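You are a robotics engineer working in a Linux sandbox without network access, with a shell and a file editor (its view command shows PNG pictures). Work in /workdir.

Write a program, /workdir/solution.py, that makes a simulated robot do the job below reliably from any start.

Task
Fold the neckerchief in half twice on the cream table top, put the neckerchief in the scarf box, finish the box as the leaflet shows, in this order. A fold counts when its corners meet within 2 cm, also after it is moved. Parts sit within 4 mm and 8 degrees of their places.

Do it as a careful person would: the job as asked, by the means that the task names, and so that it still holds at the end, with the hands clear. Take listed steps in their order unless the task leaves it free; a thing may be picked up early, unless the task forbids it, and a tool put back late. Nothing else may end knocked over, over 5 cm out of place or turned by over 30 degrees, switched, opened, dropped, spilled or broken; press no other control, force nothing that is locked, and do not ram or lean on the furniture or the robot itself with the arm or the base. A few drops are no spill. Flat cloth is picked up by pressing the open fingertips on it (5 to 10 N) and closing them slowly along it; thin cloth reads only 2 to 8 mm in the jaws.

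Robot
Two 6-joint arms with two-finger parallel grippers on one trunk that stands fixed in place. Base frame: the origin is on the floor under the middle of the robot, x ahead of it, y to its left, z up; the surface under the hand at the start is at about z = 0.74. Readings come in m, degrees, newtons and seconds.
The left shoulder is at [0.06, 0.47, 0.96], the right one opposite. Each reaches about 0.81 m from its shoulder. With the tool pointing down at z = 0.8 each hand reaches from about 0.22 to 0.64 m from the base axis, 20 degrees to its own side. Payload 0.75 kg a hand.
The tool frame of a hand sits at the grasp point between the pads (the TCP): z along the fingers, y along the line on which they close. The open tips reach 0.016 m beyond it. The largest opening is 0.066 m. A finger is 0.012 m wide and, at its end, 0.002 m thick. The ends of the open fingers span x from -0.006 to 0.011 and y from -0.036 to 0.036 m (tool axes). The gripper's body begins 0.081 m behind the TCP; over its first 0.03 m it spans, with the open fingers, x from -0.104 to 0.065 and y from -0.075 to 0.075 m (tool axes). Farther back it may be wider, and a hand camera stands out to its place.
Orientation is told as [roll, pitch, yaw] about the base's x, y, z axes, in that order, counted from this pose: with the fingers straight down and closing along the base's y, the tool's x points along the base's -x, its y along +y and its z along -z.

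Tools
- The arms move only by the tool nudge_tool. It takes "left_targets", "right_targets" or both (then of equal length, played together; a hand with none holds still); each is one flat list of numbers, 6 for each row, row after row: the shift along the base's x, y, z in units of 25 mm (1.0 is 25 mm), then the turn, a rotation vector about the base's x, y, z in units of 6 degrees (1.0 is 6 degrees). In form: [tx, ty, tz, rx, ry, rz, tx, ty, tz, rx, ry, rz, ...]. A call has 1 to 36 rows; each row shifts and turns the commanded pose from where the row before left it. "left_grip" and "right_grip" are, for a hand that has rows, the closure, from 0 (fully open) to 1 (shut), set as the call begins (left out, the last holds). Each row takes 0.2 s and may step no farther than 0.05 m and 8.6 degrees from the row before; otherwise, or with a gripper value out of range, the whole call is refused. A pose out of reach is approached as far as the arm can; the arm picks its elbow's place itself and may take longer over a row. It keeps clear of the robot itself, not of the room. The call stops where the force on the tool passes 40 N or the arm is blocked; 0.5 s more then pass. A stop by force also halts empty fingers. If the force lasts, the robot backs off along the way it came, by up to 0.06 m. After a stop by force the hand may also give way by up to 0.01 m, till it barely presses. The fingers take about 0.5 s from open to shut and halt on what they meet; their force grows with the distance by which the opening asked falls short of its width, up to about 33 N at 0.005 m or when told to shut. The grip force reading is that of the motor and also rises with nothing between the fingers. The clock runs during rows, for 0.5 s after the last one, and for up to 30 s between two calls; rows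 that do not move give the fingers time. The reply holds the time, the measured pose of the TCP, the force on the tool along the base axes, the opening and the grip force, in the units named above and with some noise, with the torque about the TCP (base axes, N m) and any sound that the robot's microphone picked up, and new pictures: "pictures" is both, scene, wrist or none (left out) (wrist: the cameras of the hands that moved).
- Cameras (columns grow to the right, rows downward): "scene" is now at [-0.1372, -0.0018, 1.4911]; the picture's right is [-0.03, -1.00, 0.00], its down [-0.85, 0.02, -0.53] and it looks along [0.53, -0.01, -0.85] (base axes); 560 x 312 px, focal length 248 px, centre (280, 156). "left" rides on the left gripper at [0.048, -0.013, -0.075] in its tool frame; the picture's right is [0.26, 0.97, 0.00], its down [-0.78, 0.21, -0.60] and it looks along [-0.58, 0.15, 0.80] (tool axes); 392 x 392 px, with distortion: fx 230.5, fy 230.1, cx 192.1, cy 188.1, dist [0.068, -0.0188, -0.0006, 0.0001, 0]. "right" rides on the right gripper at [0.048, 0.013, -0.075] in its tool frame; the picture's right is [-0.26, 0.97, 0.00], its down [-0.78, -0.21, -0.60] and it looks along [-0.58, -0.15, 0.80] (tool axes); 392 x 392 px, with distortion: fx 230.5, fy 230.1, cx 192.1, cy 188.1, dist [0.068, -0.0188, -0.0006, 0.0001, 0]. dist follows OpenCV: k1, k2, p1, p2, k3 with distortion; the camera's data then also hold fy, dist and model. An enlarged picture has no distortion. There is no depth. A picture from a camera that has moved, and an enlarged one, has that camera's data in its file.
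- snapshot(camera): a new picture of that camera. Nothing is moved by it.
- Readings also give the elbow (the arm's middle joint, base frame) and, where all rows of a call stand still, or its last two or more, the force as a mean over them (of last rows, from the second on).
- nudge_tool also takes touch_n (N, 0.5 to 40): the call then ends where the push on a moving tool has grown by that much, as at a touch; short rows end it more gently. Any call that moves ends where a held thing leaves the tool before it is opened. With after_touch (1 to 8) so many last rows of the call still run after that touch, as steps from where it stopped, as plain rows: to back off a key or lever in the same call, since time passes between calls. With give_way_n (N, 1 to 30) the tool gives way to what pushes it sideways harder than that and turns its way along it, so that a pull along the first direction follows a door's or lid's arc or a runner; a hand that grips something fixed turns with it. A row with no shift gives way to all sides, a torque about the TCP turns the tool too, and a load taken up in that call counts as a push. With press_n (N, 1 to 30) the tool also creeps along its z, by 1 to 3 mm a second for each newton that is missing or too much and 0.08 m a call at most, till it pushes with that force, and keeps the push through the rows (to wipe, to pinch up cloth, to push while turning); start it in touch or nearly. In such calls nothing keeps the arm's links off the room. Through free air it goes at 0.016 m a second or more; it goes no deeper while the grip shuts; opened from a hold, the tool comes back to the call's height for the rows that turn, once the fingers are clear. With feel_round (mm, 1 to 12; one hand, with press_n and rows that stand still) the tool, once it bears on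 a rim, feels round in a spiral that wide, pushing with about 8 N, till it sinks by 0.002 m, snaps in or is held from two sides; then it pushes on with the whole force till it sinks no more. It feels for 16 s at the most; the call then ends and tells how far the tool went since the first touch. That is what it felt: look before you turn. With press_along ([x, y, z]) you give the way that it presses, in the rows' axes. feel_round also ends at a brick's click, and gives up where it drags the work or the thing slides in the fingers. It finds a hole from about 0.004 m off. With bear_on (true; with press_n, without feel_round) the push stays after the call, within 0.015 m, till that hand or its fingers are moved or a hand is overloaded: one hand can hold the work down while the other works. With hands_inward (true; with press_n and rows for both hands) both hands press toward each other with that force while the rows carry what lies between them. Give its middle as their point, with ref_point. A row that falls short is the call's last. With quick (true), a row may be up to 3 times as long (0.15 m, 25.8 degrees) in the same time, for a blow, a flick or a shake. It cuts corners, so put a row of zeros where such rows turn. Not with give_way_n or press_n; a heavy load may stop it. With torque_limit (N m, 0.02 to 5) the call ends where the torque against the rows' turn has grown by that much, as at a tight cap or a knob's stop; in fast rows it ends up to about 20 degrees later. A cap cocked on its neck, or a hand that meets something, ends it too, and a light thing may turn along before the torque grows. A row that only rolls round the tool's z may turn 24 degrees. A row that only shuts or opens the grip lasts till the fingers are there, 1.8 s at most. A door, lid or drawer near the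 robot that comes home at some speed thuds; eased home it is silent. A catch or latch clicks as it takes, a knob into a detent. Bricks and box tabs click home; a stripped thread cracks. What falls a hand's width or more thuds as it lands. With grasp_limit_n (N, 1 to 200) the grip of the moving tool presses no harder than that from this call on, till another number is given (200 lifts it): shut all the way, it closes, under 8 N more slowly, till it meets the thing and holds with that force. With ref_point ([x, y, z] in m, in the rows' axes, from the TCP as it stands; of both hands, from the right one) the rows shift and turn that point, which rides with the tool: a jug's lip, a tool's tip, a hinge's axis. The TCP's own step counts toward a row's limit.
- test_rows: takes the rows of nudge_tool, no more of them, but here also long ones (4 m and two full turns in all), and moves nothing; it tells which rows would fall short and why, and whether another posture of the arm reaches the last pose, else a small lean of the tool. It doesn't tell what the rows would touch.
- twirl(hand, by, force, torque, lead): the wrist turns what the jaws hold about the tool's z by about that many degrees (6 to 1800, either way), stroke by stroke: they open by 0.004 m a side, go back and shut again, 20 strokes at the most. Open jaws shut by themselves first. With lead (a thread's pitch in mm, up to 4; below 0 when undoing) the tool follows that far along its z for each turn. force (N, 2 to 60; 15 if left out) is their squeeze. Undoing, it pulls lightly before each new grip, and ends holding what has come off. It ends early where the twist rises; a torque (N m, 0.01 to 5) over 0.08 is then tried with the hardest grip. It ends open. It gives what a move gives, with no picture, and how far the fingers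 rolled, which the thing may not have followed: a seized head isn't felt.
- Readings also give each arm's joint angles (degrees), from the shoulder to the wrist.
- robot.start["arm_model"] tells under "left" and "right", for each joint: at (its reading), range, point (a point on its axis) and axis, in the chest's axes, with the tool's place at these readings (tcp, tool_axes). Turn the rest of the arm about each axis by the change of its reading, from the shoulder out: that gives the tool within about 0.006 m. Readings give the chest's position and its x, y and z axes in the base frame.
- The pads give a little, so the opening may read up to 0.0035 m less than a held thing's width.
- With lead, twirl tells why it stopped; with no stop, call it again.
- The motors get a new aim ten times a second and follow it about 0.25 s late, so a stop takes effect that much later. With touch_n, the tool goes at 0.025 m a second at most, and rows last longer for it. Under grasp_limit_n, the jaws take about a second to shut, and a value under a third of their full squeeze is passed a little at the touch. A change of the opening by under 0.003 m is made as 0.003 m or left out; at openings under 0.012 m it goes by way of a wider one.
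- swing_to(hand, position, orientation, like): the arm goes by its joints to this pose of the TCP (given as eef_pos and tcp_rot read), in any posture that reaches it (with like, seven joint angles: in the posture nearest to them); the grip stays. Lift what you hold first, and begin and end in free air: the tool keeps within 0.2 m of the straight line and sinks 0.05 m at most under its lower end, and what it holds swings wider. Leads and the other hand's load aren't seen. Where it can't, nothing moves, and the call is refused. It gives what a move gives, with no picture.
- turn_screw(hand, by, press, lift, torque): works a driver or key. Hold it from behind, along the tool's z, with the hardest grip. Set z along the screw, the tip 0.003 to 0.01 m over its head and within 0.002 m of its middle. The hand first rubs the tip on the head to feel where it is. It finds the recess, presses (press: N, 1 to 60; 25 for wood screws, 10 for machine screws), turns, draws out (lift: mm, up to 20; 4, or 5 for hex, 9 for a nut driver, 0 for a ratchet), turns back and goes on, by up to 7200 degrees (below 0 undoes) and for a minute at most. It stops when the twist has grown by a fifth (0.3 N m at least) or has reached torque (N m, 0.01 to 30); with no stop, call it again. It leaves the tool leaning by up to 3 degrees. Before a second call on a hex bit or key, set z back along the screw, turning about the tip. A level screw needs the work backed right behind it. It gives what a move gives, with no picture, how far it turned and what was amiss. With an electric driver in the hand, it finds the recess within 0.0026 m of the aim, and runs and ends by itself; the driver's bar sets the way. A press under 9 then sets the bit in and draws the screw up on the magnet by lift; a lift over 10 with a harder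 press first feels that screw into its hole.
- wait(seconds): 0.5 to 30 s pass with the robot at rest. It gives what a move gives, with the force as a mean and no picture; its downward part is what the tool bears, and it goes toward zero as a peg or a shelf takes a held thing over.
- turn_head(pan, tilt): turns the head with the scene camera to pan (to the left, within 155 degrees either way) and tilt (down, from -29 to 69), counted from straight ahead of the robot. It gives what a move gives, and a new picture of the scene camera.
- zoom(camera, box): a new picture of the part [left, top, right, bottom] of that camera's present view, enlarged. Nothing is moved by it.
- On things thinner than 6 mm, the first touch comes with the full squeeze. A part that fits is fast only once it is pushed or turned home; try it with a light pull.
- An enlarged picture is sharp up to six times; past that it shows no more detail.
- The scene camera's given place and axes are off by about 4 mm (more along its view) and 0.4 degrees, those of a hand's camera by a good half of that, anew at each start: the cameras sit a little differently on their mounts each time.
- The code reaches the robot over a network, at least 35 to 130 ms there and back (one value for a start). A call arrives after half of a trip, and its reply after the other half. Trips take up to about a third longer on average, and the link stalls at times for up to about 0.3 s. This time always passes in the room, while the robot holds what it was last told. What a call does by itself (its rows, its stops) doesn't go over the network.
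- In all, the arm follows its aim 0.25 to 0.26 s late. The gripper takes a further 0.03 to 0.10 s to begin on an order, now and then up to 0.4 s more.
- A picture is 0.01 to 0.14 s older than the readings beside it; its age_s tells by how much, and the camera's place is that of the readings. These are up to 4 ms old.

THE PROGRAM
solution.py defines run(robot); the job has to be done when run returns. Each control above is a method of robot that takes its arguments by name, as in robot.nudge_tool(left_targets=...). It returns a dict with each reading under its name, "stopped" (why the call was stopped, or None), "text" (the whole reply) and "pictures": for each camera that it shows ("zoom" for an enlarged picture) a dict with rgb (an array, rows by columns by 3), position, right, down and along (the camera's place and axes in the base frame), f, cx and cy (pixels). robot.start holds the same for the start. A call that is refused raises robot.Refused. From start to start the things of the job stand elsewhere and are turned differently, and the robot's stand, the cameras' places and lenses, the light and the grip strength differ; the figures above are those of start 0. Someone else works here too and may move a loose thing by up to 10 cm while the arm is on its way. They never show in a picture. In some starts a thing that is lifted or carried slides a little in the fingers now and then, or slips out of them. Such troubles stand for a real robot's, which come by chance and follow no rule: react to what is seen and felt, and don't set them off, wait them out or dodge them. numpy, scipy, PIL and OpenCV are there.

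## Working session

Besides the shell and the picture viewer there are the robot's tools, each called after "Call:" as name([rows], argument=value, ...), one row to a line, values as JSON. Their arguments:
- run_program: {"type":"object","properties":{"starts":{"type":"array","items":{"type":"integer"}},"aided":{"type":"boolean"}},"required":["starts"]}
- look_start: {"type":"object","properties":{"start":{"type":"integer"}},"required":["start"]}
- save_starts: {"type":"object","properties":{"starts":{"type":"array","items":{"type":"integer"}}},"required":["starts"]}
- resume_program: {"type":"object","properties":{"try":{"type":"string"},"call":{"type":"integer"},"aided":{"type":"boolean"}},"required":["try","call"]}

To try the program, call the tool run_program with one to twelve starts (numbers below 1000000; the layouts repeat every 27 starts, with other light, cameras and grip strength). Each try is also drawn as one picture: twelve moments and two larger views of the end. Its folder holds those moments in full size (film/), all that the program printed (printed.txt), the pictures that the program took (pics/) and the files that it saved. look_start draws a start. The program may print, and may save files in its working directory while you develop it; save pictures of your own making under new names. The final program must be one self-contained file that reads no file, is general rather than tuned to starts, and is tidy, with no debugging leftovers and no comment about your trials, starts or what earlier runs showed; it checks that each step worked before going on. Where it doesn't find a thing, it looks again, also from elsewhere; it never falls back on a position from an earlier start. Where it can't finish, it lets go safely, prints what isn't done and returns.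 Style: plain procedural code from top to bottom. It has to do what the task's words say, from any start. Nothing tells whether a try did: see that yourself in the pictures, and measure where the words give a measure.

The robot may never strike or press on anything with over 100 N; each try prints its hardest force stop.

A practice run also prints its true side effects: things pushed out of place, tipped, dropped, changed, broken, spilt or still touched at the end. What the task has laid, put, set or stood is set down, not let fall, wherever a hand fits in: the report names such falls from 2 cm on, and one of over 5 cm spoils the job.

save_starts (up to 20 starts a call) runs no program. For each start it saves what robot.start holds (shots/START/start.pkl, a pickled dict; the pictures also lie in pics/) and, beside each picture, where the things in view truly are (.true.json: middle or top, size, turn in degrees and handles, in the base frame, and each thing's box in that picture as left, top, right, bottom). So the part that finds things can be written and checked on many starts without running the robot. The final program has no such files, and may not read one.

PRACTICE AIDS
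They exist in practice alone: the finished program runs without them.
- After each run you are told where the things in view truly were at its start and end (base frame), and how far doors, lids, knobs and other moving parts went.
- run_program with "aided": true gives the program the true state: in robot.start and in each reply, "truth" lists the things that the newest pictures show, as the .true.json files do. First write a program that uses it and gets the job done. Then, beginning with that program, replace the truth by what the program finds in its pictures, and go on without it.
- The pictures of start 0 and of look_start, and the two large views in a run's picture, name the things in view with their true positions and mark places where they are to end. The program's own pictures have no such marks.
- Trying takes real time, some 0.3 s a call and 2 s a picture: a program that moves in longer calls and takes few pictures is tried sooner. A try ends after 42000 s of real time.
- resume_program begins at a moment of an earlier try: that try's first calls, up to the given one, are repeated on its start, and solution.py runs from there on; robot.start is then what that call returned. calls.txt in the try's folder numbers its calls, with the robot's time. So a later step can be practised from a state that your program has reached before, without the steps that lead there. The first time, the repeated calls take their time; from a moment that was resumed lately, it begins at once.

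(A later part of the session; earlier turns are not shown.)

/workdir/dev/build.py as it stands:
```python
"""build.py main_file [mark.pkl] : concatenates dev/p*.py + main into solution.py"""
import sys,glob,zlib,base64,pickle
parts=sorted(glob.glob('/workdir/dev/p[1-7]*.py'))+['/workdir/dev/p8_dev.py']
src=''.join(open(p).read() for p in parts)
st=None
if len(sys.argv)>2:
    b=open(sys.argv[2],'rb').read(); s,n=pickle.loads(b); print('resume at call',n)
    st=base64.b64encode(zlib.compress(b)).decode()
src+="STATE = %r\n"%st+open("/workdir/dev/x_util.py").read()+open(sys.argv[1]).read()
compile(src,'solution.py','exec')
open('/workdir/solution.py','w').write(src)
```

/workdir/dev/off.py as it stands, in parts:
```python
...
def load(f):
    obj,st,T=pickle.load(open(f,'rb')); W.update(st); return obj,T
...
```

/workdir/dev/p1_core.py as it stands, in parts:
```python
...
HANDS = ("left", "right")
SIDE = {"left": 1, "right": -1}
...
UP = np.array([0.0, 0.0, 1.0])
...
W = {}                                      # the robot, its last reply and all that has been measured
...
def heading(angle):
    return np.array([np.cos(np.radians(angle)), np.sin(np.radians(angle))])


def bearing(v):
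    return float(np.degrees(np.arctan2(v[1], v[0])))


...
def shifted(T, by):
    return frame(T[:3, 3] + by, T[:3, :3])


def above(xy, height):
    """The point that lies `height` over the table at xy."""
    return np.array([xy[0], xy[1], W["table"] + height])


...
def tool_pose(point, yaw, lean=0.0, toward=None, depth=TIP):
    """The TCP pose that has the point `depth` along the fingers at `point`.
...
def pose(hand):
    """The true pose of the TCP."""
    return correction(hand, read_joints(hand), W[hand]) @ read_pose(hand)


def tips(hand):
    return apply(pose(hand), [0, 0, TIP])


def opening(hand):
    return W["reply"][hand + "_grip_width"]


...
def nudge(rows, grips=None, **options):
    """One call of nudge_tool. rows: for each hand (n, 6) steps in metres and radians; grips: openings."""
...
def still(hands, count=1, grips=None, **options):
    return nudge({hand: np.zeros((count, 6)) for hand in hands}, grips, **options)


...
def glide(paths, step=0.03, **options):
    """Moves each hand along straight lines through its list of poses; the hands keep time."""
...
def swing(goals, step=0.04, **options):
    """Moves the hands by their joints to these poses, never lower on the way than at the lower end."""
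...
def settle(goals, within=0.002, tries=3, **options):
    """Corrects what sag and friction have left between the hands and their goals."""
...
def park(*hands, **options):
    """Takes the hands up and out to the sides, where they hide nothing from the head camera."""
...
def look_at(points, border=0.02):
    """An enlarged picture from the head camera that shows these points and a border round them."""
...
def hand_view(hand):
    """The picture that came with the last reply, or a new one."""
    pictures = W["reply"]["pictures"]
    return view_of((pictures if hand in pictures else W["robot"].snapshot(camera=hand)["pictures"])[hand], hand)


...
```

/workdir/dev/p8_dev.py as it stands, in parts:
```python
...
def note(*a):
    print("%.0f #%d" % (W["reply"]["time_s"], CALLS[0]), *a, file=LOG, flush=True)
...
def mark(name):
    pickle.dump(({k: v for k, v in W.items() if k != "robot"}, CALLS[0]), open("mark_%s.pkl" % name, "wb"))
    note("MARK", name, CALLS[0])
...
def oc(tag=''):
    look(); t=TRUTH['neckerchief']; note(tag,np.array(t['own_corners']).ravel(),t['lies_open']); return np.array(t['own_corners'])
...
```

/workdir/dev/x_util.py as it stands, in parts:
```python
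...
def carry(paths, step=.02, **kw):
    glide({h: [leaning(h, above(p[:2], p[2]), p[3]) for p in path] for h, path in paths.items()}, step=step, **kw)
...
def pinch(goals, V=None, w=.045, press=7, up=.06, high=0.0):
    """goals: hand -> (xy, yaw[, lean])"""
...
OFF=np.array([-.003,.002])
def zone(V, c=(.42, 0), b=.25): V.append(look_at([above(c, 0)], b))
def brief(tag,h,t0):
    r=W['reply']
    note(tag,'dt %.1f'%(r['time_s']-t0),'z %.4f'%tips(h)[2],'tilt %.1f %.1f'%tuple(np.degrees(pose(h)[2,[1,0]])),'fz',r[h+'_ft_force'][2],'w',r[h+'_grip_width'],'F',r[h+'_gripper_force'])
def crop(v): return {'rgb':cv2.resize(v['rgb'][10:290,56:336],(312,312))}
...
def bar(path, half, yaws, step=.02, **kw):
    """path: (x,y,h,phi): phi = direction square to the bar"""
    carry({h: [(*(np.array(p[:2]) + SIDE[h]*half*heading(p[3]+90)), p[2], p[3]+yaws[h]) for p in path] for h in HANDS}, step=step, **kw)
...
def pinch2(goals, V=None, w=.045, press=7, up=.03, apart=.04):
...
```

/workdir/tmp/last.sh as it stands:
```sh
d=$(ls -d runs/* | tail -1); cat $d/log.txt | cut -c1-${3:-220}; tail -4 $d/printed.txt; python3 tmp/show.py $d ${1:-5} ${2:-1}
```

```bash
cd /workdir; cat dev/m_x.py; cat tmp/show.py; cat runs/030_start1/log.txt; cat shots/1/pics/000_scene.true.json | python3 -c "
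import json,sys
d=json.load(sys.stdin)
for t in d['things']: print(t)
print({k:v for k,v in d.items() if k!='things'})"
```

```text
@guarded
def run(V):
    y=-.03; c=oc()
    m=(c[0,:2]+c[3,:2])/2+OFF; n=heading(bearing(c[0,:2]-c[3,:2])-90); phi=bearing(n)
    if not pinch2({'right':(m+n*.178,phi),'left':(m+n*.016,phi-180)},V): return
    oc('pinched'); mark('pinched')
    def two(path,**kw): carry({'left':[(.275,p[0],p[1],-180) for p in path],'right':[(.275+.165,p[0],p[1],0) for p in path]},**kw)
    two([(y,.1),(.02,.24),(.1,.24)],rest=8); oc('hang'); V.append(look_at([[.36,-.1,1.0],[.36,.25,1.0],[.36,0,.75]])); st('l','left'); st('r','right'); mark('hang')
    two([(.08,.225),(.02,.185),(-.16,.015)],rest=3,step=.025); oc('laid'); zone(V,(.36,0),b=.15)
    still(HANDS,3,{h:.03 for h in HANDS})
    glide({h:[shifted(pose(h),[0,-.03,.01+.74-tips(h)[2]]),shifted(pose(h),[0,-.035,.06])] for h in HANDS},step=.01)
    park(*HANDS); c=oc('fold2'); zone(V,(.36,-.05),b=.12); mark('fold2')
import sys; sys.path.insert(0,'/workdir/dev')
from off import *
V,T=load(sorted(glob.glob(sys.argv[1]+'/*_'+(sys.argv[4] if len(sys.argv)>4 else 'x')+'.pkl'))[-1])
cols=int(sys.argv[2]); sc=float(sys.argv[3])
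ims=[v['rgb'] for v in V]
ims=[cv2.resize(i,(312,312),interpolation=cv2.INTER_AREA) if i.shape[0]==392 else i for i in ims]
rows=[];cur=[];w=0
for k,i in enumerate(ims):
    i=i.copy(); cv2.putText(i,str(k),(3,16),0,.6,(255,255,0),2)
    if w+i.shape[1]>cols*312: rows.append(np.hstack(cur)); cur=[]; w=0
    cur.append(i); w+=i.shape[1]
rows.append(np.hstack(cur)); montage('/workdir/tmp/a.png',rows,1,sc)
313 #163  [ 0.263  0.163  0.741  0.314  0.124  0.741  0.269 -0.229  0.741  0.262 -0.222  0.741] 0.49
329 #171 level dt 4.2 z 0.7411 tilt 0.1 -0.5 fz 10.4 w 0.0453 F 0.0
329 #171 [0.002 0.002]
329 #171 level dt 4.2 z 0.7415 tilt 0.4 0.8 fz 8.8 w 0.0445 F 0.1
329 #171 [ 0.001 -0.006]
335 #172 shut dt 5.8 z 0.7412 tilt 0.4 -0.9 fz 10.3 w 0.0029 F 7.8
335 #172 shut dt 5.8 z 0.7414 tilt 0.6 1.0 fz 9.6 w 0.0021 F 13.8
336 #173 up [ 0.434 -0.032  0.744] [3.6, 4.3, -4.3] 0.0029 8.2
336 #173 up [ 0.274 -0.029  0.749] [4.9, -11.3, -5.3] 0.0021 14.0
336 #174 pinched [ 0.269  0.145  0.741  0.318  0.111  0.741  0.281 -0.223  0.741  0.268 -0.207  0.741] 0.45
336 #174 MARK pinched 174
342 #176 hang [0.278 0.104 0.807 0.424 0.101 0.752 0.384 0.064 0.741 0.284 0.098 0.807] 0.11
342 #177 l [0.278 0.092 0.988] [5.3, -9.7, 1.3] 0.0021 13.2
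342 #177 r [0.443 0.108 0.989] [-10.1, -15.5, -3.4] 0.0029 8.0
342 #177 MARK hang 177
347 #179 laid [ 0.273  0.023  0.741  0.436  0.028  0.741  0.362  0.002  0.741  0.28  -0.008  0.742] 0.29
349 #181 EXC , in run
    glide({h:[shifted(pose(h),[0,-.03,.01+.74-tips(h)[2]]),shifted(pose(h),[0,-.035,.06])] for h in HANDS},step=.01)
    ~~~~~^^^^^^^^^^^^^^^^^^^^^^^^^^^^^^^^^^^^^^^^^^^^^^^^^^^^^^^^^^^^^^^^^^^^^^^^^^^^^^^^^^^^^^^^^^^^^^^^^^^^^^^^^^^
  File "solution.py", line 264, in glide
    raise Trouble(f"the {hand} arm cannot follow its path")
<run_path>.Trouble: the left arm cannot follow its path

{'name': 'neckerchief', 'centre': [0.411, -0.02, 0.761], 'corners': [[0.544, -0.09, 0.76], [0.378, 0.086, 0.741], [0.307, 0.031, 0.741], [0.473, -0.178, 0.751]], 'top_z': 0.812, 'own_corners': [[0.378, 0.086, 0.741], [0.364, -0.036, 0.741], [0.48, -0.151, 0.741], [0.441, 0.03, 0.741]], 'lies_open': 0.25, 'box': [256, 130, 325, 187]}
{'name': 'cream table top', 'top': [0.56, 0.0, 0.74], 'size': [1.39, 0.73], 'yaw': -90.0}
{'name': 'scarf box', 'top': [0.359, -0.385, 0.744], 'size': [0.244, 0.243], 'yaw': -90.0}
{'name': 'scarf box lid', 'centre': [0.38, 0.41, 0.766], 'size': [0.258, 0.318, 0.052], 'yaw': -95.0, 'tilt': 0, 'foot_top_z': [0.74, 0.792], 'box': [107, 131, 212, 211]}
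{'name': 'scent bottle', 'centre': [0.721, 0.333, 0.756], 'size': [0.039, 0.021, 0.033], 'yaw': -116.0, 'tilt': 0, 'foot_top_z': [0.74, 0.773], 'box': [198, 99, 209, 108]}
{'name': 'cedar block', 'centre': [0.661, 0.289, 0.755], 'size': [0.027, 0.027, 0.031], 'yaw': 177.0, 'tilt': 0, 'foot_top_z': [0.74, 0.771], 'box': [207, 108, 215, 118]}
{'name': 'ring case', 'centre': [0.594, 0.123, 0.755], 'size': [0.03, 0.03, 0.03], 'yaw': 52.0, 'tilt': 0, 'foot_top_z': [0.74, 0.77], 'box': [244, 119, 254, 130]}
{'name': 'guest soap', 'centre': [0.64, -0.383, 0.754], 'size': [0.036, 0.026, 0.028], 'yaw': 91.0, 'tilt': 0, 'foot_top_z': [0.74, 0.768], 'box': [364, 113, 375, 121]}
{'name': 'lip balm', 'centre': [0.58, -0.354, 0.754], 'size': [0.023, 0.023, 0.029], 'yaw': -31.0, 'tilt': 0, 'foot_top_z': [0.74, 0.769], 'box': [362, 123, 370, 130]}
{'time_s': 0.0}
```

View /workdir/tmp/a.png

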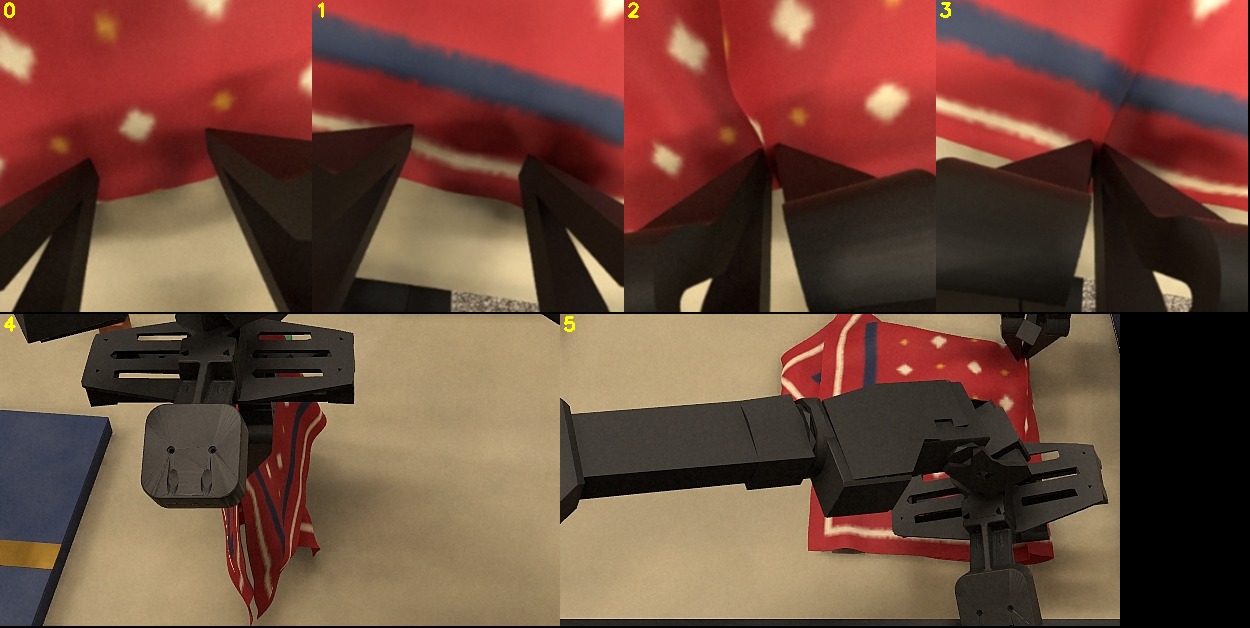

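View /workdir/start0/pics/000_scene.png

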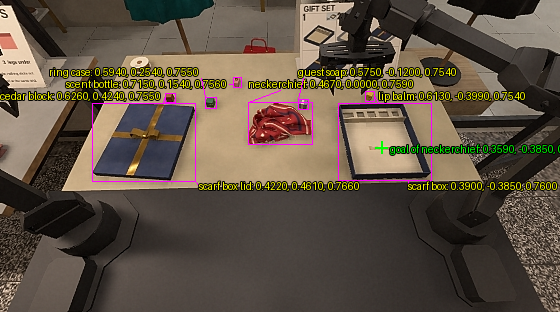

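```bash
cd /workdir; cat > dev/m_x.py <<'E'
@guarded
def run(V):
    y=-.03; c=oc()
    m=(c[0,:2]+c[3,:2])/2+OFF; n=heading(bearing(c[0,:2]-c[3,:2])-90); phi=bearing(n)
    if not pinch2({'right':(m+n*.182,phi),'left':(m+n*.032,phi-180)},V): return
    oc('pinched'); mark('pinched')
    def two(path,**kw): carry({'left':[(.29,p[0],p[1],-180) for p in path],'right':[(.29+.152,p[0],p[1],0) for p in path]},**kw)
    two([(y,.1),(.02,.24),(.1,.24)],rest=8); oc('hang'); V.append(look_at([[.36,-.1,1.0],[.36,.25,1.0],[.36,0,.75]])); st('l','left'); st('r','right'); mark('hang')
    two([(.08,.225),(.02,.185),(-.15,.015)],rest=3,step=.025); oc('laid')
    still(HANDS,3,{h:.03 for h in HANDS})
    two([(-.175,.012),(-.18,.06)],step=.01)
    glide({h:[shifted(pose(h),[0,SIDE[h]*.08,.05])] for h in HANDS})
    park(*HANDS); c=oc('fold2'); zone(V,(.36,-.05),b=.12); mark('fold2')
E
python3 dev/build.py dev/m_x.py runs/029_start1/mark_fold1.pkl
```

```text
resume at call 162
```

Call:
resume_program(try="029_start1", call=162, aided=true)

```text
start 1: the program ran to its end; ended at 359 s after 24 calls; force stops 0; side effects: none; picture: runs/031_start1/film.png
truly, at the start (base frame, m): neckerchief middle [0.411, -0.02, 0.761], its own corners [[0.378, 0.086, 0.741], [0.364, -0.036, 0.741], [0.48, -0.151, 0.741], [0.441, 0.03, 0.741]], 25% lying open; cream table top top [0.56, 0.0, 0.74], turned -90.0 degrees; scarf box top [0.359, -0.385, 0.744], turned -90.0 degrees; scarf box lid middle [0.38, 0.41, 0.766], turned -95.0 degrees; scent bottle middle [0.721, 0.333, 0.756], turned -116.0 degrees; cedar block middle [0.661, 0.289, 0.755], turned 177.0 degrees; ring case middle [0.594, 0.123, 0.755], turned 52.0 degrees; guest soap middle [0.64, -0.383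, 0.754], turned 91.0 degrees; lip balm middle [0.58, -0.354, 0.754], turned -31.0 degrees
truly, at the end (base frame, m): neckerchief middle [0.387, -0.064, 0.751], its own corners [[0.27, 0.024, 0.741], [0.396, 0.049, 0.74], [0.426, 0.06, 0.741], [0.266, -0.015, 0.741]], 30% lying open; cream table top top [0.56, 0.0, 0.74], turned -90.0 degrees; scarf box top [0.359, -0.385, 0.744], turned -90.0 degrees; scarf box lid middle [0.38, 0.41, 0.766], turned -95.0 degrees; scent bottle middle [0.721, 0.333, 0.756], turned -116.0 degrees; cedar block middle [0.661, 0.289, 0.755], turned 177.0 degrees; ring case middle [0.627, 0.112, 0.755], turned 94.0 degrees; guest soap middle [0.64, -0.383, 0.754], turned 91.0 degrees; lip balm middle [0.58, -0.354, 0.754], turned -31.0 degrees; scarf box middle [0.39, -0.385, 0.76], turned -90.0 degrees
```

```bash
cd /workdir; sh tmp/last.sh 4 1
```

```text
313 #163  [ 0.263  0.163  0.741  0.314  0.124  0.741  0.269 -0.229  0.741  0.262 -0.222  0.741] 0.49
329 #171 level dt 3.6 z 0.7411 tilt 0.0 -0.2 fz 10.4 w 0.0453 F 0.0
329 #171 [0.001 0.001]
329 #171 level dt 3.6 z 0.7417 tilt 0.4 0.5 fz 8.0 w 0.0453 F 0.6
329 #171 [ 0.004 -0.01 ]
335 #172 shut dt 6.1 z 0.7412 tilt 0.9 -0.8 fz 10.9 w 0.0034 F 8.1
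335 #172 shut dt 6.1 z 0.7417 tilt 0.8 1.2 fz 10.8 w 0.0021 F 7.5
336 #173 up [ 0.436 -0.033  0.743] [-0.3, -0.5, -4.0] 0.0033 8.0
336 #173 up [ 0.294 -0.033  0.747] [6.5, -12.3, -5.2] 0.002 7.7
336 #174 pinched [ 0.265  0.138  0.741  0.316  0.11   0.741  0.283 -0.226  0.741  0.273 -0.212  0.742] 0.45
336 #174 MARK pinched 174
342 #176 hang [0.273 0.101 0.808 0.395 0.099 0.758 0.404 0.098 0.741 0.283 0.099 0.807] 0.09
342 #177 l [0.294 0.092 0.988] [6.8, -10.5, 2.2] 0.002 7.4
342 #177 r [0.444 0.11  0.99 ] [3.8, 5.7, 3.1] 0.0033 8.0
342 #177 MARK hang 177
347 #179 laid [ 0.271  0.031  0.741  0.396  0.049  0.74   0.425  0.061  0.741  0.266 -0.016  0.741] 0.28
348 #181 !! nudge_tool None ["left hand out of reach, approached as far as the arm can: row 4 (row 4: the arm would meet the robot's body; short by 0.008 m and 2.0 degrees)"]
359 #185 fold2 [ 0.27   0.024  0.741  0.396  0.049  0.74   0.426  0.06   0.741  0.266 -0.015  0.741] 0.3
359 #186 MARK fold2 186
```

View /workdir/tmp/a.png

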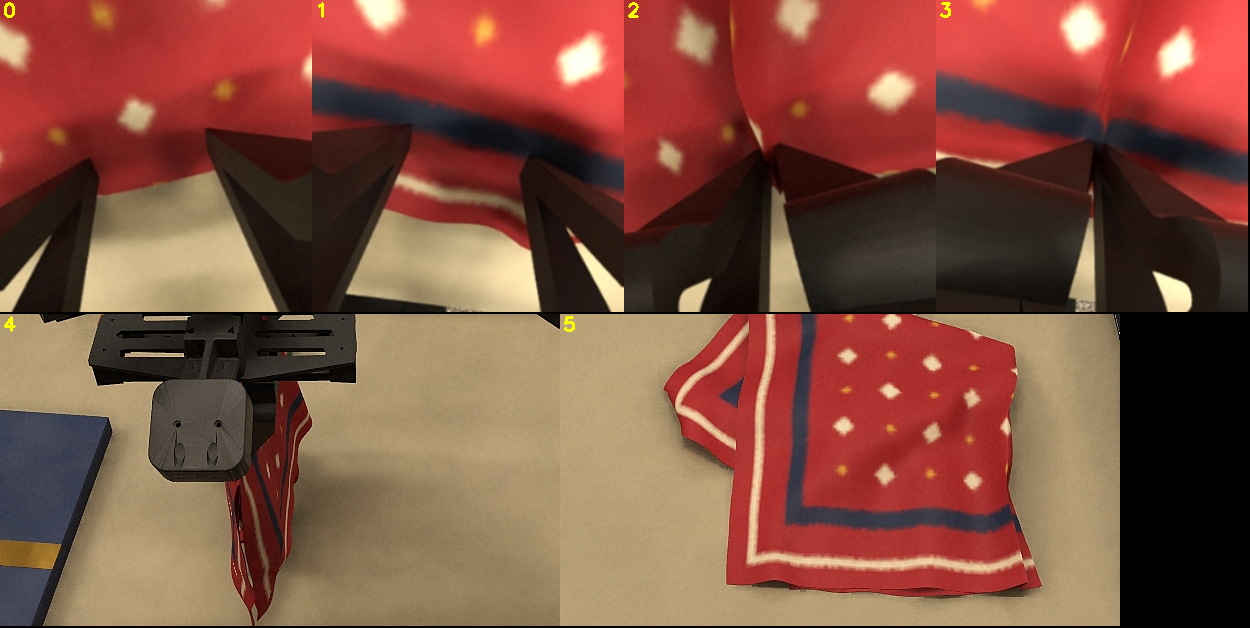

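```bash
cd /workdir
cat > dev/m_x.py <<'E'
@guarded
def run(V):
    y=-.03; c=oc(); h='left'
    m=(c[0,:2]+c[3,:2])/2+OFF; n=heading(bearing(c[0,:2]-c[3,:2])-90); phi=bearing(n)
    w=.04
    T=tool_pose(above(m+n*(w/2-.010),.003),phi-90)
    swing({h:shifted(T,UP*.06)},grips={h:w}); glide({h:[shifted(T,UP*.02)]},rest=1); settle({h:shifted(T,UP*.02)})
    glide({h:[T]},step=.008); t0=W['reply']['time_s']
    still([h],8,press_n=6)
    P=pose(h); nudge({h:[np.r_[0,0,0,np.cross(P[:3,1],UP)*-P[2,1]]]+[np.zeros(6)]*3},press_n=6,pictures='wrist'); brief('level',h,t0); V.append(crop(hand_view(h)))
    inner=tips(h)[:2]@n+opening(h)/2
    for w in (.031,.022,.013,0):
        t0=W['reply']['time_s']
        d=inner-w/2-tips(h)[:2]@n+.002
        nudge({h:[np.r_[n*d/3,0,0,0,0]]*3+[np.zeros(6)]*2},{h:w},press_n=6,grasp_limit_n=8,pictures='wrist'); brief('step',h,t0); V.append(crop(hand_view(h)))
        note('inner moved',tips(h)[:2]@n+opening(h)/2-inner)
    oc('pinched')
    glide({h:[shifted(pose(h),UP*.04)]},step=.015,pictures='wrist'); st('up',h); V.append(crop(hand_view(h))); oc('up')
    glide({h:[shifted(pose(h),[.03,0,.06])]},step=.015,pictures='wrist'); st('up',h); V.append(crop(hand_view(h))); oc('up')
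    zone(V,(.33,-.03),b=.12)
E
python3 dev/build.py dev/m_x.py runs/029_start1/mark_fold1.pkl
```

```text
resume at call 162
```

Call:
resume_program(try="029_start1", call=162, aided=true)

```text
start 1: the program ran to its end; ended at 337 s after 17 calls; force stops 0; side effects: none; picture: runs/032_start1/film.png
truly, at the start (base frame, m): neckerchief middle [0.411, -0.02, 0.761], its own corners [[0.378, 0.086, 0.741], [0.364, -0.036, 0.741], [0.48, -0.151, 0.741], [0.441, 0.03, 0.741]], 25% lying open; cream table top top [0.56, 0.0, 0.74], turned -90.0 degrees; scarf box top [0.359, -0.385, 0.744], turned -90.0 degrees; scarf box lid middle [0.38, 0.41, 0.766], turned -95.0 degrees; scent bottle middle [0.721, 0.333, 0.756], turned -116.0 degrees; cedar block middle [0.661, 0.289, 0.755], turned 177.0 degrees; ring case middle [0.594, 0.123, 0.755], turned 52.0 degrees; guest soap middle [0.64, -0.383, 0.754], turned 91.0 degrees; lip balm middle [0.58, -0.354, 0.754], turned -31.0 degrees
truly, at the end (base frame, m): neckerchief middle [0.36, -0.03, 0.743], its own corners [[0.261, 0.158, 0.741], [0.313, 0.121, 0.741], [0.268, -0.226, 0.741], [0.261, -0.218, 0.741]], 49% lying open; scarf box top [0.359, -0.385, 0.744], turned -90.0 degrees; scarf box lid middle [0.38, 0.41, 0.766], turned -95.0 degrees; scent bottle middle [0.721, 0.333, 0.756], turned -116.0 degrees; cedar block middle [0.661, 0.289, 0.755], turned 177.0 degrees; ring case middle [0.627, 0.112, 0.755], turned 94.0 degrees; guest soap middle [0.64, -0.383, 0.754], turned 91.0 degrees; lip balm middle [0.58, -0.354, 0.754], turned -31.0 degrees; scarf box middle [0.39, -0.385, 0.76], turned -90.0 degrees
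```

```bash
cd /workdir; sh tmp/last.sh 5 1
```

```text
313 #163  [ 0.263  0.163  0.741  0.314  0.124  0.741  0.269 -0.229  0.741  0.262 -0.222  0.741] 0.49
326 #169 level dt 3.7 z 0.7417 tilt 0.2 -0.8 fz 8.5 w 0.0401 F 0.1
328 #170 step dt 1.6 z 0.7421 tilt 0.0 -0.8 fz 8.2 w 0.0306 F 0.1
328 #170 inner moved -1.8878205552186333e-05
330 #171 step dt 1.7 z 0.7420 tilt -0.4 -0.7 fz 9.2 w 0.0209 F 0.0
330 #171 inner moved -7.614587810139684e-05
331 #172 step dt 1.6 z 0.7418 tilt -0.3 -0.8 fz 9.5 w 0.012 F 0.1
331 #172 inner moved 0.0005656991824045665
333 #173 step dt 1.7 z 0.7421 tilt -0.4 -1.0 fz 9.1 w 0.0 F 19.0
333 #173 inner moved 0.0009034098281086034
333 #174 pinched [ 0.26   0.157  0.741  0.313  0.121  0.741  0.269 -0.229  0.741  0.262 -0.221  0.741] 0.49
334 #175 up [ 0.294 -0.024  0.758] [1.2, -3.1, -5.3] 0.0 19.3
334 #176 up [ 0.261  0.158  0.741  0.313  0.121  0.741  0.268 -0.226  0.741  0.261 -0.218  0.741] 0.49
336 #177 up [ 0.325 -0.027  0.819] [-1.6, 2.6, -3.3] 0.0 18.7
336 #178 up [ 0.261  0.158  0.741  0.313  0.121  0.741  0.268 -0.226  0.741  0.261 -0.218  0.741] 0.49
```

View /workdir/tmp/a.png

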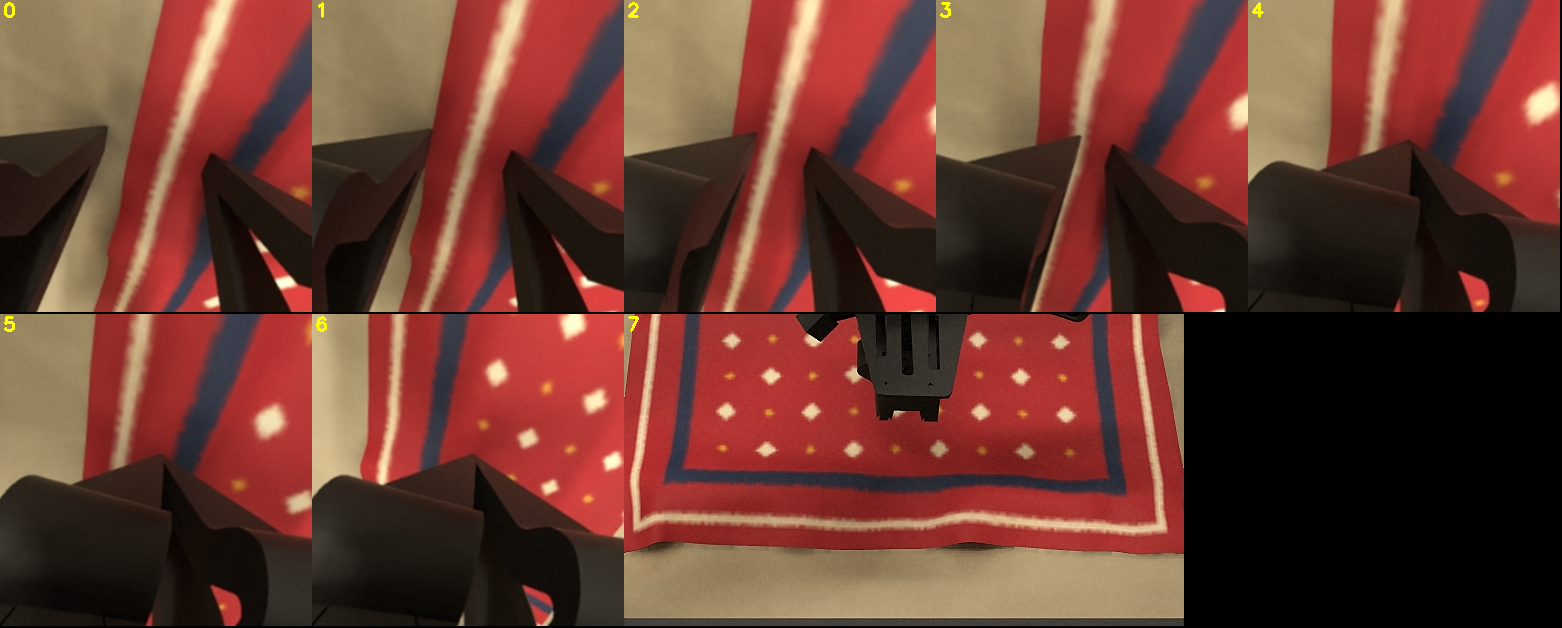

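```bash
cd /workdir; cat > dev/m_x.py <<'E'
@guarded
def run(V):
    y=-.03; c=oc(); h='left'
    m=(c[0,:2]+c[3,:2])/2+OFF; n=heading(bearing(c[0,:2]-c[3,:2])-90); phi=bearing(n)
    w=.04
    T=tool_pose(above(m+n*(w/2-.008),.006),phi-90,8,phi)
    swing({h:shifted(T,UP*.06)},grips={h:w}); glide({h:[shifted(T,UP*.02)]},rest=1); settle({h:shifted(T,UP*.02)})
    glide({h:[T]},step=.008); t0=W['reply']['time_s']
    still([h],8,press_n=4,pictures='wrist'); brief('level',h,t0); V.append(crop(hand_view(h))); mark('down')
    p0=tips(h)
    for k in range(3):
        t0=W['reply']['time_s']
        nudge({h:[np.r_[n*.002,0,0,0,0]]*6+[np.zeros(6)]*2},press_n=4,pictures='wrist'); brief('step',h,t0); V.append(crop(hand_view(h)))
        note('moved',tips(h)-p0)
    oc('pushed')
    P=pose(h); nudge({h:[np.r_[0,0,0,np.cross(P[:3,1],UP)*-P[2,1]*.8]]+[np.zeros(6)]*3},press_n=6,pictures='wrist'); brief('level',h,t0); V.append(crop(hand_view(h)))
    t0=W['reply']['time_s']
    still([h],10,{h:0},press_n=7,grasp_limit_n=8,pictures='wrist'); brief('shut',h,t0); V.append(crop(hand_view(h)))
    oc('pinched')
    glide({h:[shifted(pose(h),UP*.05)]},step=.015,pictures='wrist'); st('up',h); V.append(crop(hand_view(h))); oc('up')
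    zone(V,(.33,-.03),b=.12)
E
python3 dev/build.py dev/m_x.py runs/029_start1/mark_fold1.pkl
```

```text
resume at call 162
```

Call:
resume_program(try="029_start1", call=162, aided=true)

```text
start 1: the program ran to its end; ended at 342 s after 16 calls; force stops 0; side effects: neckerchief is still touched; picture: runs/033_start1/film.png
truly, at the start (base frame, m): neckerchief middle [0.411, -0.02, 0.761], its own corners [[0.378, 0.086, 0.741], [0.364, -0.036, 0.741], [0.48, -0.151, 0.741], [0.441, 0.03, 0.741]], 25% lying open; cream table top top [0.56, 0.0, 0.74], turned -90.0 degrees; scarf box top [0.359, -0.385, 0.744], turned -90.0 degrees; scarf box lid middle [0.38, 0.41, 0.766], turned -95.0 degrees; scent bottle middle [0.721, 0.333, 0.756], turned -116.0 degrees; cedar block middle [0.661, 0.289, 0.755], turned 177.0 degrees; ring case middle [0.594, 0.123, 0.755], turned 52.0 degrees; guest soap middle [0.64, -0.383, 0.754], turned 91.0 degrees; lip balm middle [0.58, -0.354, 0.754], turned -31.0 degrees
truly, at the end (base frame, m): neckerchief middle [0.358, -0.027, 0.747], its own corners [[0.255, 0.152, 0.741], [0.312, 0.121, 0.741], [0.263, -0.217, 0.741], [0.255, -0.201, 0.741]], 45% lying open; cream table top top [0.56, 0.0, 0.74], turned -90.0 degrees; scarf box top [0.359, -0.385, 0.744], turned -90.0 degrees; scarf box lid middle [0.38, 0.41, 0.766], turned -95.0 degrees; scent bottle middle [0.721, 0.333, 0.756], turned -116.0 degrees; cedar block middle [0.661, 0.289, 0.755], turned 177.0 degrees; ring case middle [0.627, 0.112, 0.755], turned 94.0 degrees; guest soap middle [0.64, -0.383, 0.754], turned 91.0 degrees; lip balm middle [0.58, -0.354, 0.754], turned -31.0 degrees; scarf box middle [0.39, -0.385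, 0.76], turned -90.0 degrees
```

```bash
cd /workdir; sh tmp/last.sh 5 1
```

```text
313 #163  [ 0.263  0.163  0.741  0.314  0.124  0.741  0.269 -0.229  0.741  0.262 -0.222  0.741] 0.49
325 #168 level dt 2.2 z 0.7428 tilt 7.7 0.1 fz 6.0 w 0.0404 F 0.3
325 #168 MARK down 168
327 #169 step dt 2.3 z 0.7429 tilt 7.5 -0.2 fz 5.6 w 0.0406 F 1.0
327 #169 moved [ 0.005 -0.003  0.   ]
330 #170 step dt 2.7 z 0.7430 tilt 7.6 -0.9 fz 6.2 w 0.0401 F 0.8
330 #170 moved [ 0.017 -0.005  0.   ]
332 #171 step dt 2.5 z 0.7428 tilt 7.4 -0.9 fz 5.0 w 0.0399 F 0.6
332 #171 moved [ 0.027 -0.005 -0.   ]
332 #172 pushed [ 0.263  0.163  0.741  0.314  0.124  0.741  0.269 -0.229  0.741  0.262 -0.222  0.741] 0.49
334 #173 level dt 4.1 z 0.7409 tilt 1.8 -0.8 fz 7.8 w 0.0393 F 0.0
339 #174 shut dt 5.0 z 0.7413 tilt 2.3 -1.8 fz 9.0 w 0.0116 F 8.5
339 #175 pinched [ 0.256  0.142  0.741  0.313  0.116  0.741  0.268 -0.226  0.741  0.26  -0.215  0.741] 0.45
341 #176 up [ 0.306 -0.024  0.764] [0.2, 1.2, -4.5] 0.0029 7.9
341 #177 up [ 0.255  0.152  0.741  0.312  0.121  0.741  0.263 -0.217  0.741  0.255 -0.201  0.741] 0.45
```

View /workdir/tmp/a.png

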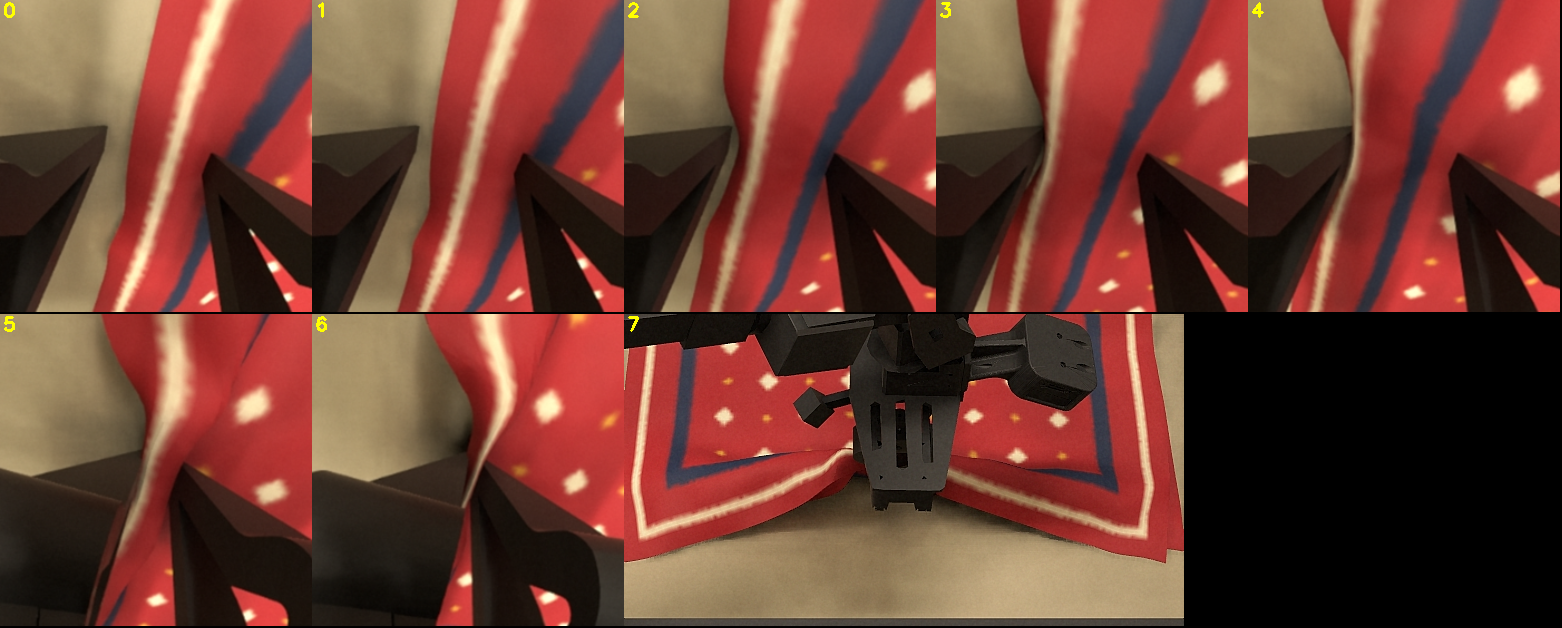

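```bash
cd /workdir
cat >> dev/x_util.py <<'E'
def plough(h, edge, n, yaw, V, w=.04, push=.02, lean=8, out=.008, shift=.0):
    T=tool_pose(above(edge+n*(w/2-out),.006),yaw,lean,bearing(n))
    swing({h:shifted(T,UP*.06)},grips={h:w}); glide({h:[shifted(T,UP*.02)]},rest=1); settle({h:shifted(T,UP*.02)})
    glide({h:[T]},step=.008); t0=W['reply']['time_s']
    still([h],6,press_n=4); brief('down',h,t0)
    p0=tips(h); t0=W['reply']['time_s']; k=int((push+.005)/.002)
    nudge({h:[np.r_[n*.002,0,0,0,0]]*k+[np.zeros(6)]*2},press_n=4,pictures='wrist'); brief('push',h,t0); V.append(crop(hand_view(h))); note('moved',tips(h)-p0)
    t0=W['reply']['time_s']
    nudge({h:[np.r_[n*shift/10,0,0,0,0]]*10},{h:0},press_n=5,grasp_limit_n=7,pictures='wrist'); brief('shut',h,t0); V.append(crop(hand_view(h))); note('moved',tips(h)-p0)
E
cat > dev/m_x.py <<'E'
@guarded
def run(V):
    y=-.03; c=oc()
    m=(c[0,:2]+c[3,:2])/2+OFF; n=heading(bearing(c[0,:2]-c[3,:2])-90); phi=bearing(n)
    plough('left',m,n,phi-90,V,w=.04,push=.02); oc('ploughed'); mark('ploughed')
    g=m+n*.18; T=tool_pose(above(g,.003),phi)
    swing({'right':shifted(T,[.02,-.1,.08])},grips={'right':.045}); glide({'right':[shifted(T,UP*.06)]})
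    if not pinch({'right':(g,phi)},V,up=.01): return
    oc('pinched'); mark('pinched'); a,b=tips('left'),tips('right'); note(a,b); d=b[0]-a[0]+.004
    def two(path,**kw): carry({'left':[(.295,p[0],p[1],-90) for p in path],'right':[(.295+d,p[0],p[1],0) for p in path]},**kw)
    two([(y,.1),(.02,.24),(.1,.24)],rest=8); oc('hang'); V.append(look_at([[.36,-.1,1.0],[.36,.25,1.0],[.36,0,.75]])); st('l','left'); st('r','right'); mark('hang')
    two([(.08,.225),(.02,.185),(-.15,.015)],rest=3,step=.025); oc('laid'); mark('laid')
    still(HANDS,3,{h:.03 for h in HANDS})
    two([(-.175,.012),(-.18,.06)],step=.01)
    glide({h:[shifted(pose(h),[0,SIDE[h]*.08,.05])] for h in HANDS})
    park(*HANDS); c=oc('fold2'); zone(V,(.36,-.05),b=.12); mark('fold2')
E
python3 dev/build.py dev/m_x.py runs/029_start1/mark_fold1.pkl
```

```text
resume at call 162
```

Call:
resume_program(try="029_start1", call=162, aided=true)

```text
start 1: the program ran to its end; ended at 379 s after 32 calls; force stops 0; side effects: none; picture: runs/034_start1/film.png
truly, at the start (base frame, m): neckerchief middle [0.411, -0.02, 0.761], its own corners [[0.378, 0.086, 0.741], [0.364, -0.036, 0.741], [0.48, -0.151, 0.741], [0.441, 0.03, 0.741]], 25% lying open; cream table top top [0.56, 0.0, 0.74], turned -90.0 degrees; scarf box top [0.359, -0.385, 0.744], turned -90.0 degrees; scarf box lid middle [0.38, 0.41, 0.766], turned -95.0 degrees; scent bottle middle [0.721, 0.333, 0.756], turned -116.0 degrees; cedar block middle [0.661, 0.289, 0.755], turned 177.0 degrees; ring case middle [0.594, 0.123, 0.755], turned 52.0 degrees; guest soap middle [0.64, -0.383, 0.754], turned 91.0 degrees; lip balm middle [0.58, -0.354, 0.754], turned -31.0 degrees
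truly, at the end (base frame, m): neckerchief middle [0.358, -0.087, 0.747], its own corners [[0.266, 0.02, 0.741], [0.286, -0.011, 0.741], [0.254, -0.015, 0.744], [0.247, -0.046, 0.741]], 27% lying open; cream table top top [0.56, 0.0, 0.74], turned -90.0 degrees; scarf box top [0.359, -0.385, 0.744], turned -90.0 degrees; scarf box lid middle [0.38, 0.41, 0.766], turned -95.0 degrees; scent bottle middle [0.721, 0.333, 0.756], turned -116.0 degrees; cedar block middle [0.661, 0.289, 0.755], turned 177.0 degrees; ring case middle [0.627, 0.112, 0.755], turned 94.0 degrees; guest soap middle [0.64, -0.383, 0.754], turned 91.0 degrees; lip balm middle [0.58, -0.354, 0.754], turned -31.0 degrees; scarf box middle [0.39, -0.385, 0.76], turned -90.0 degrees
```

```bash
cd /workdir; sh tmp/last.sh 4 1
```

```text
313 #163  [ 0.263  0.163  0.741  0.314  0.124  0.741  0.269 -0.229  0.741  0.262 -0.222  0.741] 0.49
324 #168 down dt 1.8 z 0.7430 tilt 8.2 -0.9 fz 10.7 w 0.0404 F 0.4
328 #169 push dt 4.0 z 0.7430 tilt 7.7 -1.0 fz 6.8 w 0.0405 F 1.3
328 #169 moved [ 0.017 -0.001 -0.   ]
334 #170 shut dt 5.2 z 0.7418 tilt 8.3 -1.1 fz 7.4 w 0.012 F 5.1
334 #170 moved [ 0.022 -0.002 -0.001]
334 #171 ploughed [ 0.261  0.161  0.741  0.313  0.123  0.741  0.269 -0.229  0.741  0.261 -0.22   0.741] 0.47
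334 #171 MARK ploughed 171
347 #178 press dt 2.2 z 0.7412 tilt 0.2 -0.2 fz 9.5 w 0.0455 F 0.8
348 #179 level dt 3.7 z 0.7412 tilt 0.2 -0.3 fz 8.8 w 0.0454 F 0.4
354 #180 shut dt 5.6 z 0.7413 tilt 0.5 -0.5 fz 10.1 w 0.005 F 9.5
355 #181 up [ 0.44  -0.025  0.741] [10.3, 12.1, 4.3] 0.0037 6.5
355 #182 pinched [ 0.282  0.161  0.741  0.324  0.116  0.741  0.295 -0.229  0.741  0.287 -0.221  0.742] 0.46
355 #182 MARK pinched 182
355 #182 [ 0.297 -0.034  0.742] [ 0.44  -0.025  0.741]
360 #184 hang [0.263 0.112 0.815 0.301 0.088 0.817 0.279 0.093 0.786 0.273 0.093 0.81 ] 0.09
360 #185 l [0.299 0.101 0.969] [5.3, -9.5, 1.0] 0.0027 6.7
360 #185 r [0.441 0.098 0.973] [-9.7, -15.8, -3.6] 0.0033 8.3
360 #185 MARK hang 185
365 #187 laid [ 0.263  0.023  0.741  0.283 -0.008  0.741  0.254 -0.012  0.743  0.248 -0.044  0.741] 0.26
365 #187 MARK laid 187
378 #193 fold2 [ 0.266  0.02   0.741  0.286 -0.011  0.741  0.254 -0.015  0.744  0.247 -0.046  0.741] 0.27
378 #194 MARK fold2 194
```

View /workdir/tmp/a.png

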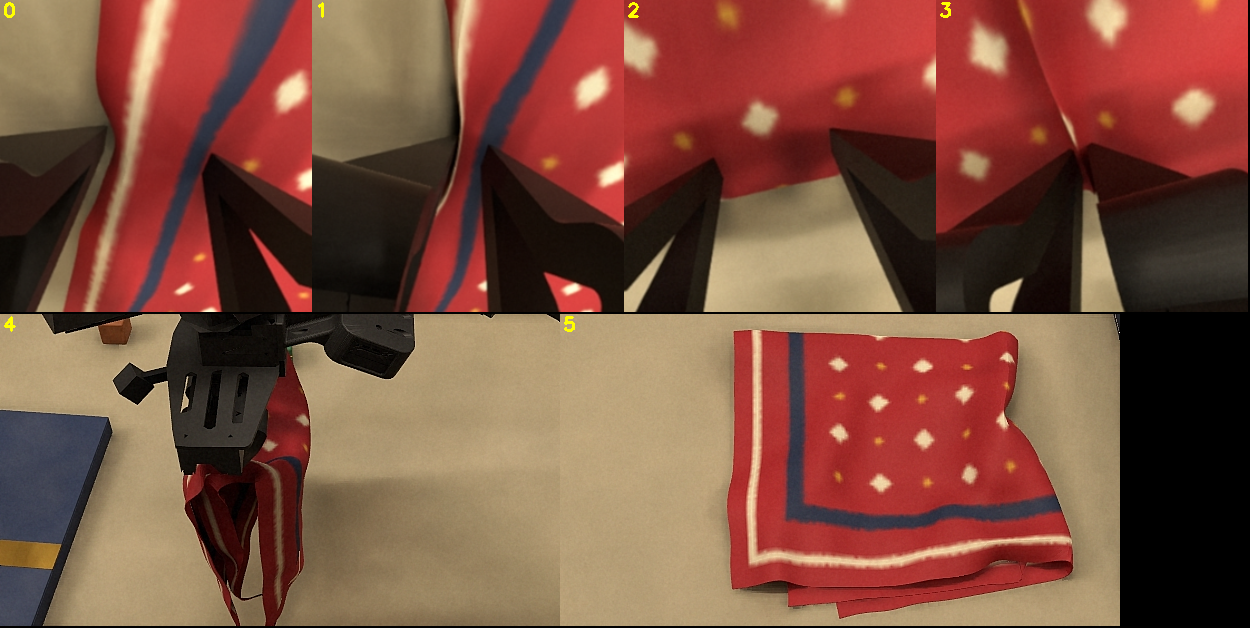

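```bash
cd /workdir; cat > dev/m_x.py <<'E'
@guarded
def run(V):
    half=.073; yaws={'left':-180,'right':-90}
    def b(path,**kw): bar(path,half,yaws,**kw)
    b([(.37,.06,.24,70),(.35,.03,.24,45),(.31,0,.24,20),(.23,0,.24,0)],rest=6); oc('hang'); V.append(look_at([[.25,-.1,1.0],[.25,.1,1.0],[.25,0,.75]])); mark('hang2')
    b([(.24,0,.225,0),(.29,0,.17,0),(.41,0,.115,0)],rest=2); oc('mid'); zone(V,(.33,0),b=.13)
    b([(.54,0,.015,0)],rest=3); oc('laid'); mark('laid'); zone(V,(.43,0),b=.13)
    still(HANDS,3,{h:.03 for h in HANDS})
    b([(.565,0,.012,0),(.57,0,.06,0)],step=.01)
    glide({h:[shifted(pose(h),[-.02,SIDE[h]*.08,.05])] for h in HANDS})
    park(*HANDS); c=oc('fold2'); zone(V,(.44,0),b=.12); mark('fold2')
E
python3 dev/build.py dev/m_x.py runs/034_start1/mark_hang.pkl
```

```text
resume at call 185
```

Call:
resume_program(try="034_start1", call=185, aided=true)

```text
start 1: the program ran to its end; ended at 386 s after 16 calls; force stops 0; side effects: none; picture: runs/035_start1/film.png
truly, at the start (base frame, m): neckerchief middle [0.411, -0.02, 0.761], its own corners [[0.378, 0.086, 0.741], [0.364, -0.036, 0.741], [0.48, -0.151, 0.741], [0.441, 0.03, 0.741]], 25% lying open; cream table top top [0.56, 0.0, 0.74], turned -90.0 degrees; scarf box top [0.359, -0.385, 0.744], turned -90.0 degrees; scarf box lid middle [0.38, 0.41, 0.766], turned -95.0 degrees; scent bottle middle [0.721, 0.333, 0.756], turned -116.0 degrees; cedar block middle [0.661, 0.289, 0.755], turned 177.0 degrees; ring case middle [0.594, 0.123, 0.755], turned 52.0 degrees; guest soap middle [0.64, -0.383, 0.754], turned 91.0 degrees; lip balm middle [0.58, -0.354, 0.754], turned -31.0 degrees
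truly, at the end (base frame, m): neckerchief middle [0.486, 0.015, 0.745], its own corners [[0.456, 0.138, 0.741], [0.443, 0.104, 0.744], [0.374, 0.105, 0.741], [0.383, 0.109, 0.745]], 29% lying open; cream table top top [0.56, 0.0, 0.74], turned -90.0 degrees; scarf box top [0.359, -0.385, 0.744], turned -90.0 degrees; scarf box lid middle [0.38, 0.41, 0.766], turned -95.0 degrees; scent bottle middle [0.721, 0.333, 0.756], turned -116.0 degrees; cedar block middle [0.661, 0.289, 0.755], turned 177.0 degrees; ring case middle [0.627, 0.112, 0.755], turned 94.0 degrees; guest soap middle [0.64, -0.383, 0.754], turned 91.0 degrees; lip balm middle [0.58, -0.354, 0.754], turned -31.0 degrees; scarf box middle [0.39, -0.385, 0.76], turned -90.0 degrees
```

```bash
cd /workdir; sh tmp/last.sh 4 1
```

```text
367 #187 hang [0.265 0.117 0.825 0.221 0.077 0.825 0.223 0.104 0.799 0.226 0.111 0.824] 0.1
367 #188 MARK hang2 188
370 #190 mid [0.369 0.126 0.741 0.343 0.1   0.76  0.282 0.096 0.741 0.29  0.106 0.744] 0.19
374 #193 laid [0.437 0.135 0.741 0.424 0.101 0.745 0.355 0.098 0.741 0.363 0.104 0.745] 0.27
374 #193 MARK laid 193
386 #200 fold2 [0.456 0.138 0.741 0.443 0.104 0.744 0.374 0.105 0.741 0.383 0.109 0.745] 0.29
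386 #201 MARK fold2 201
```

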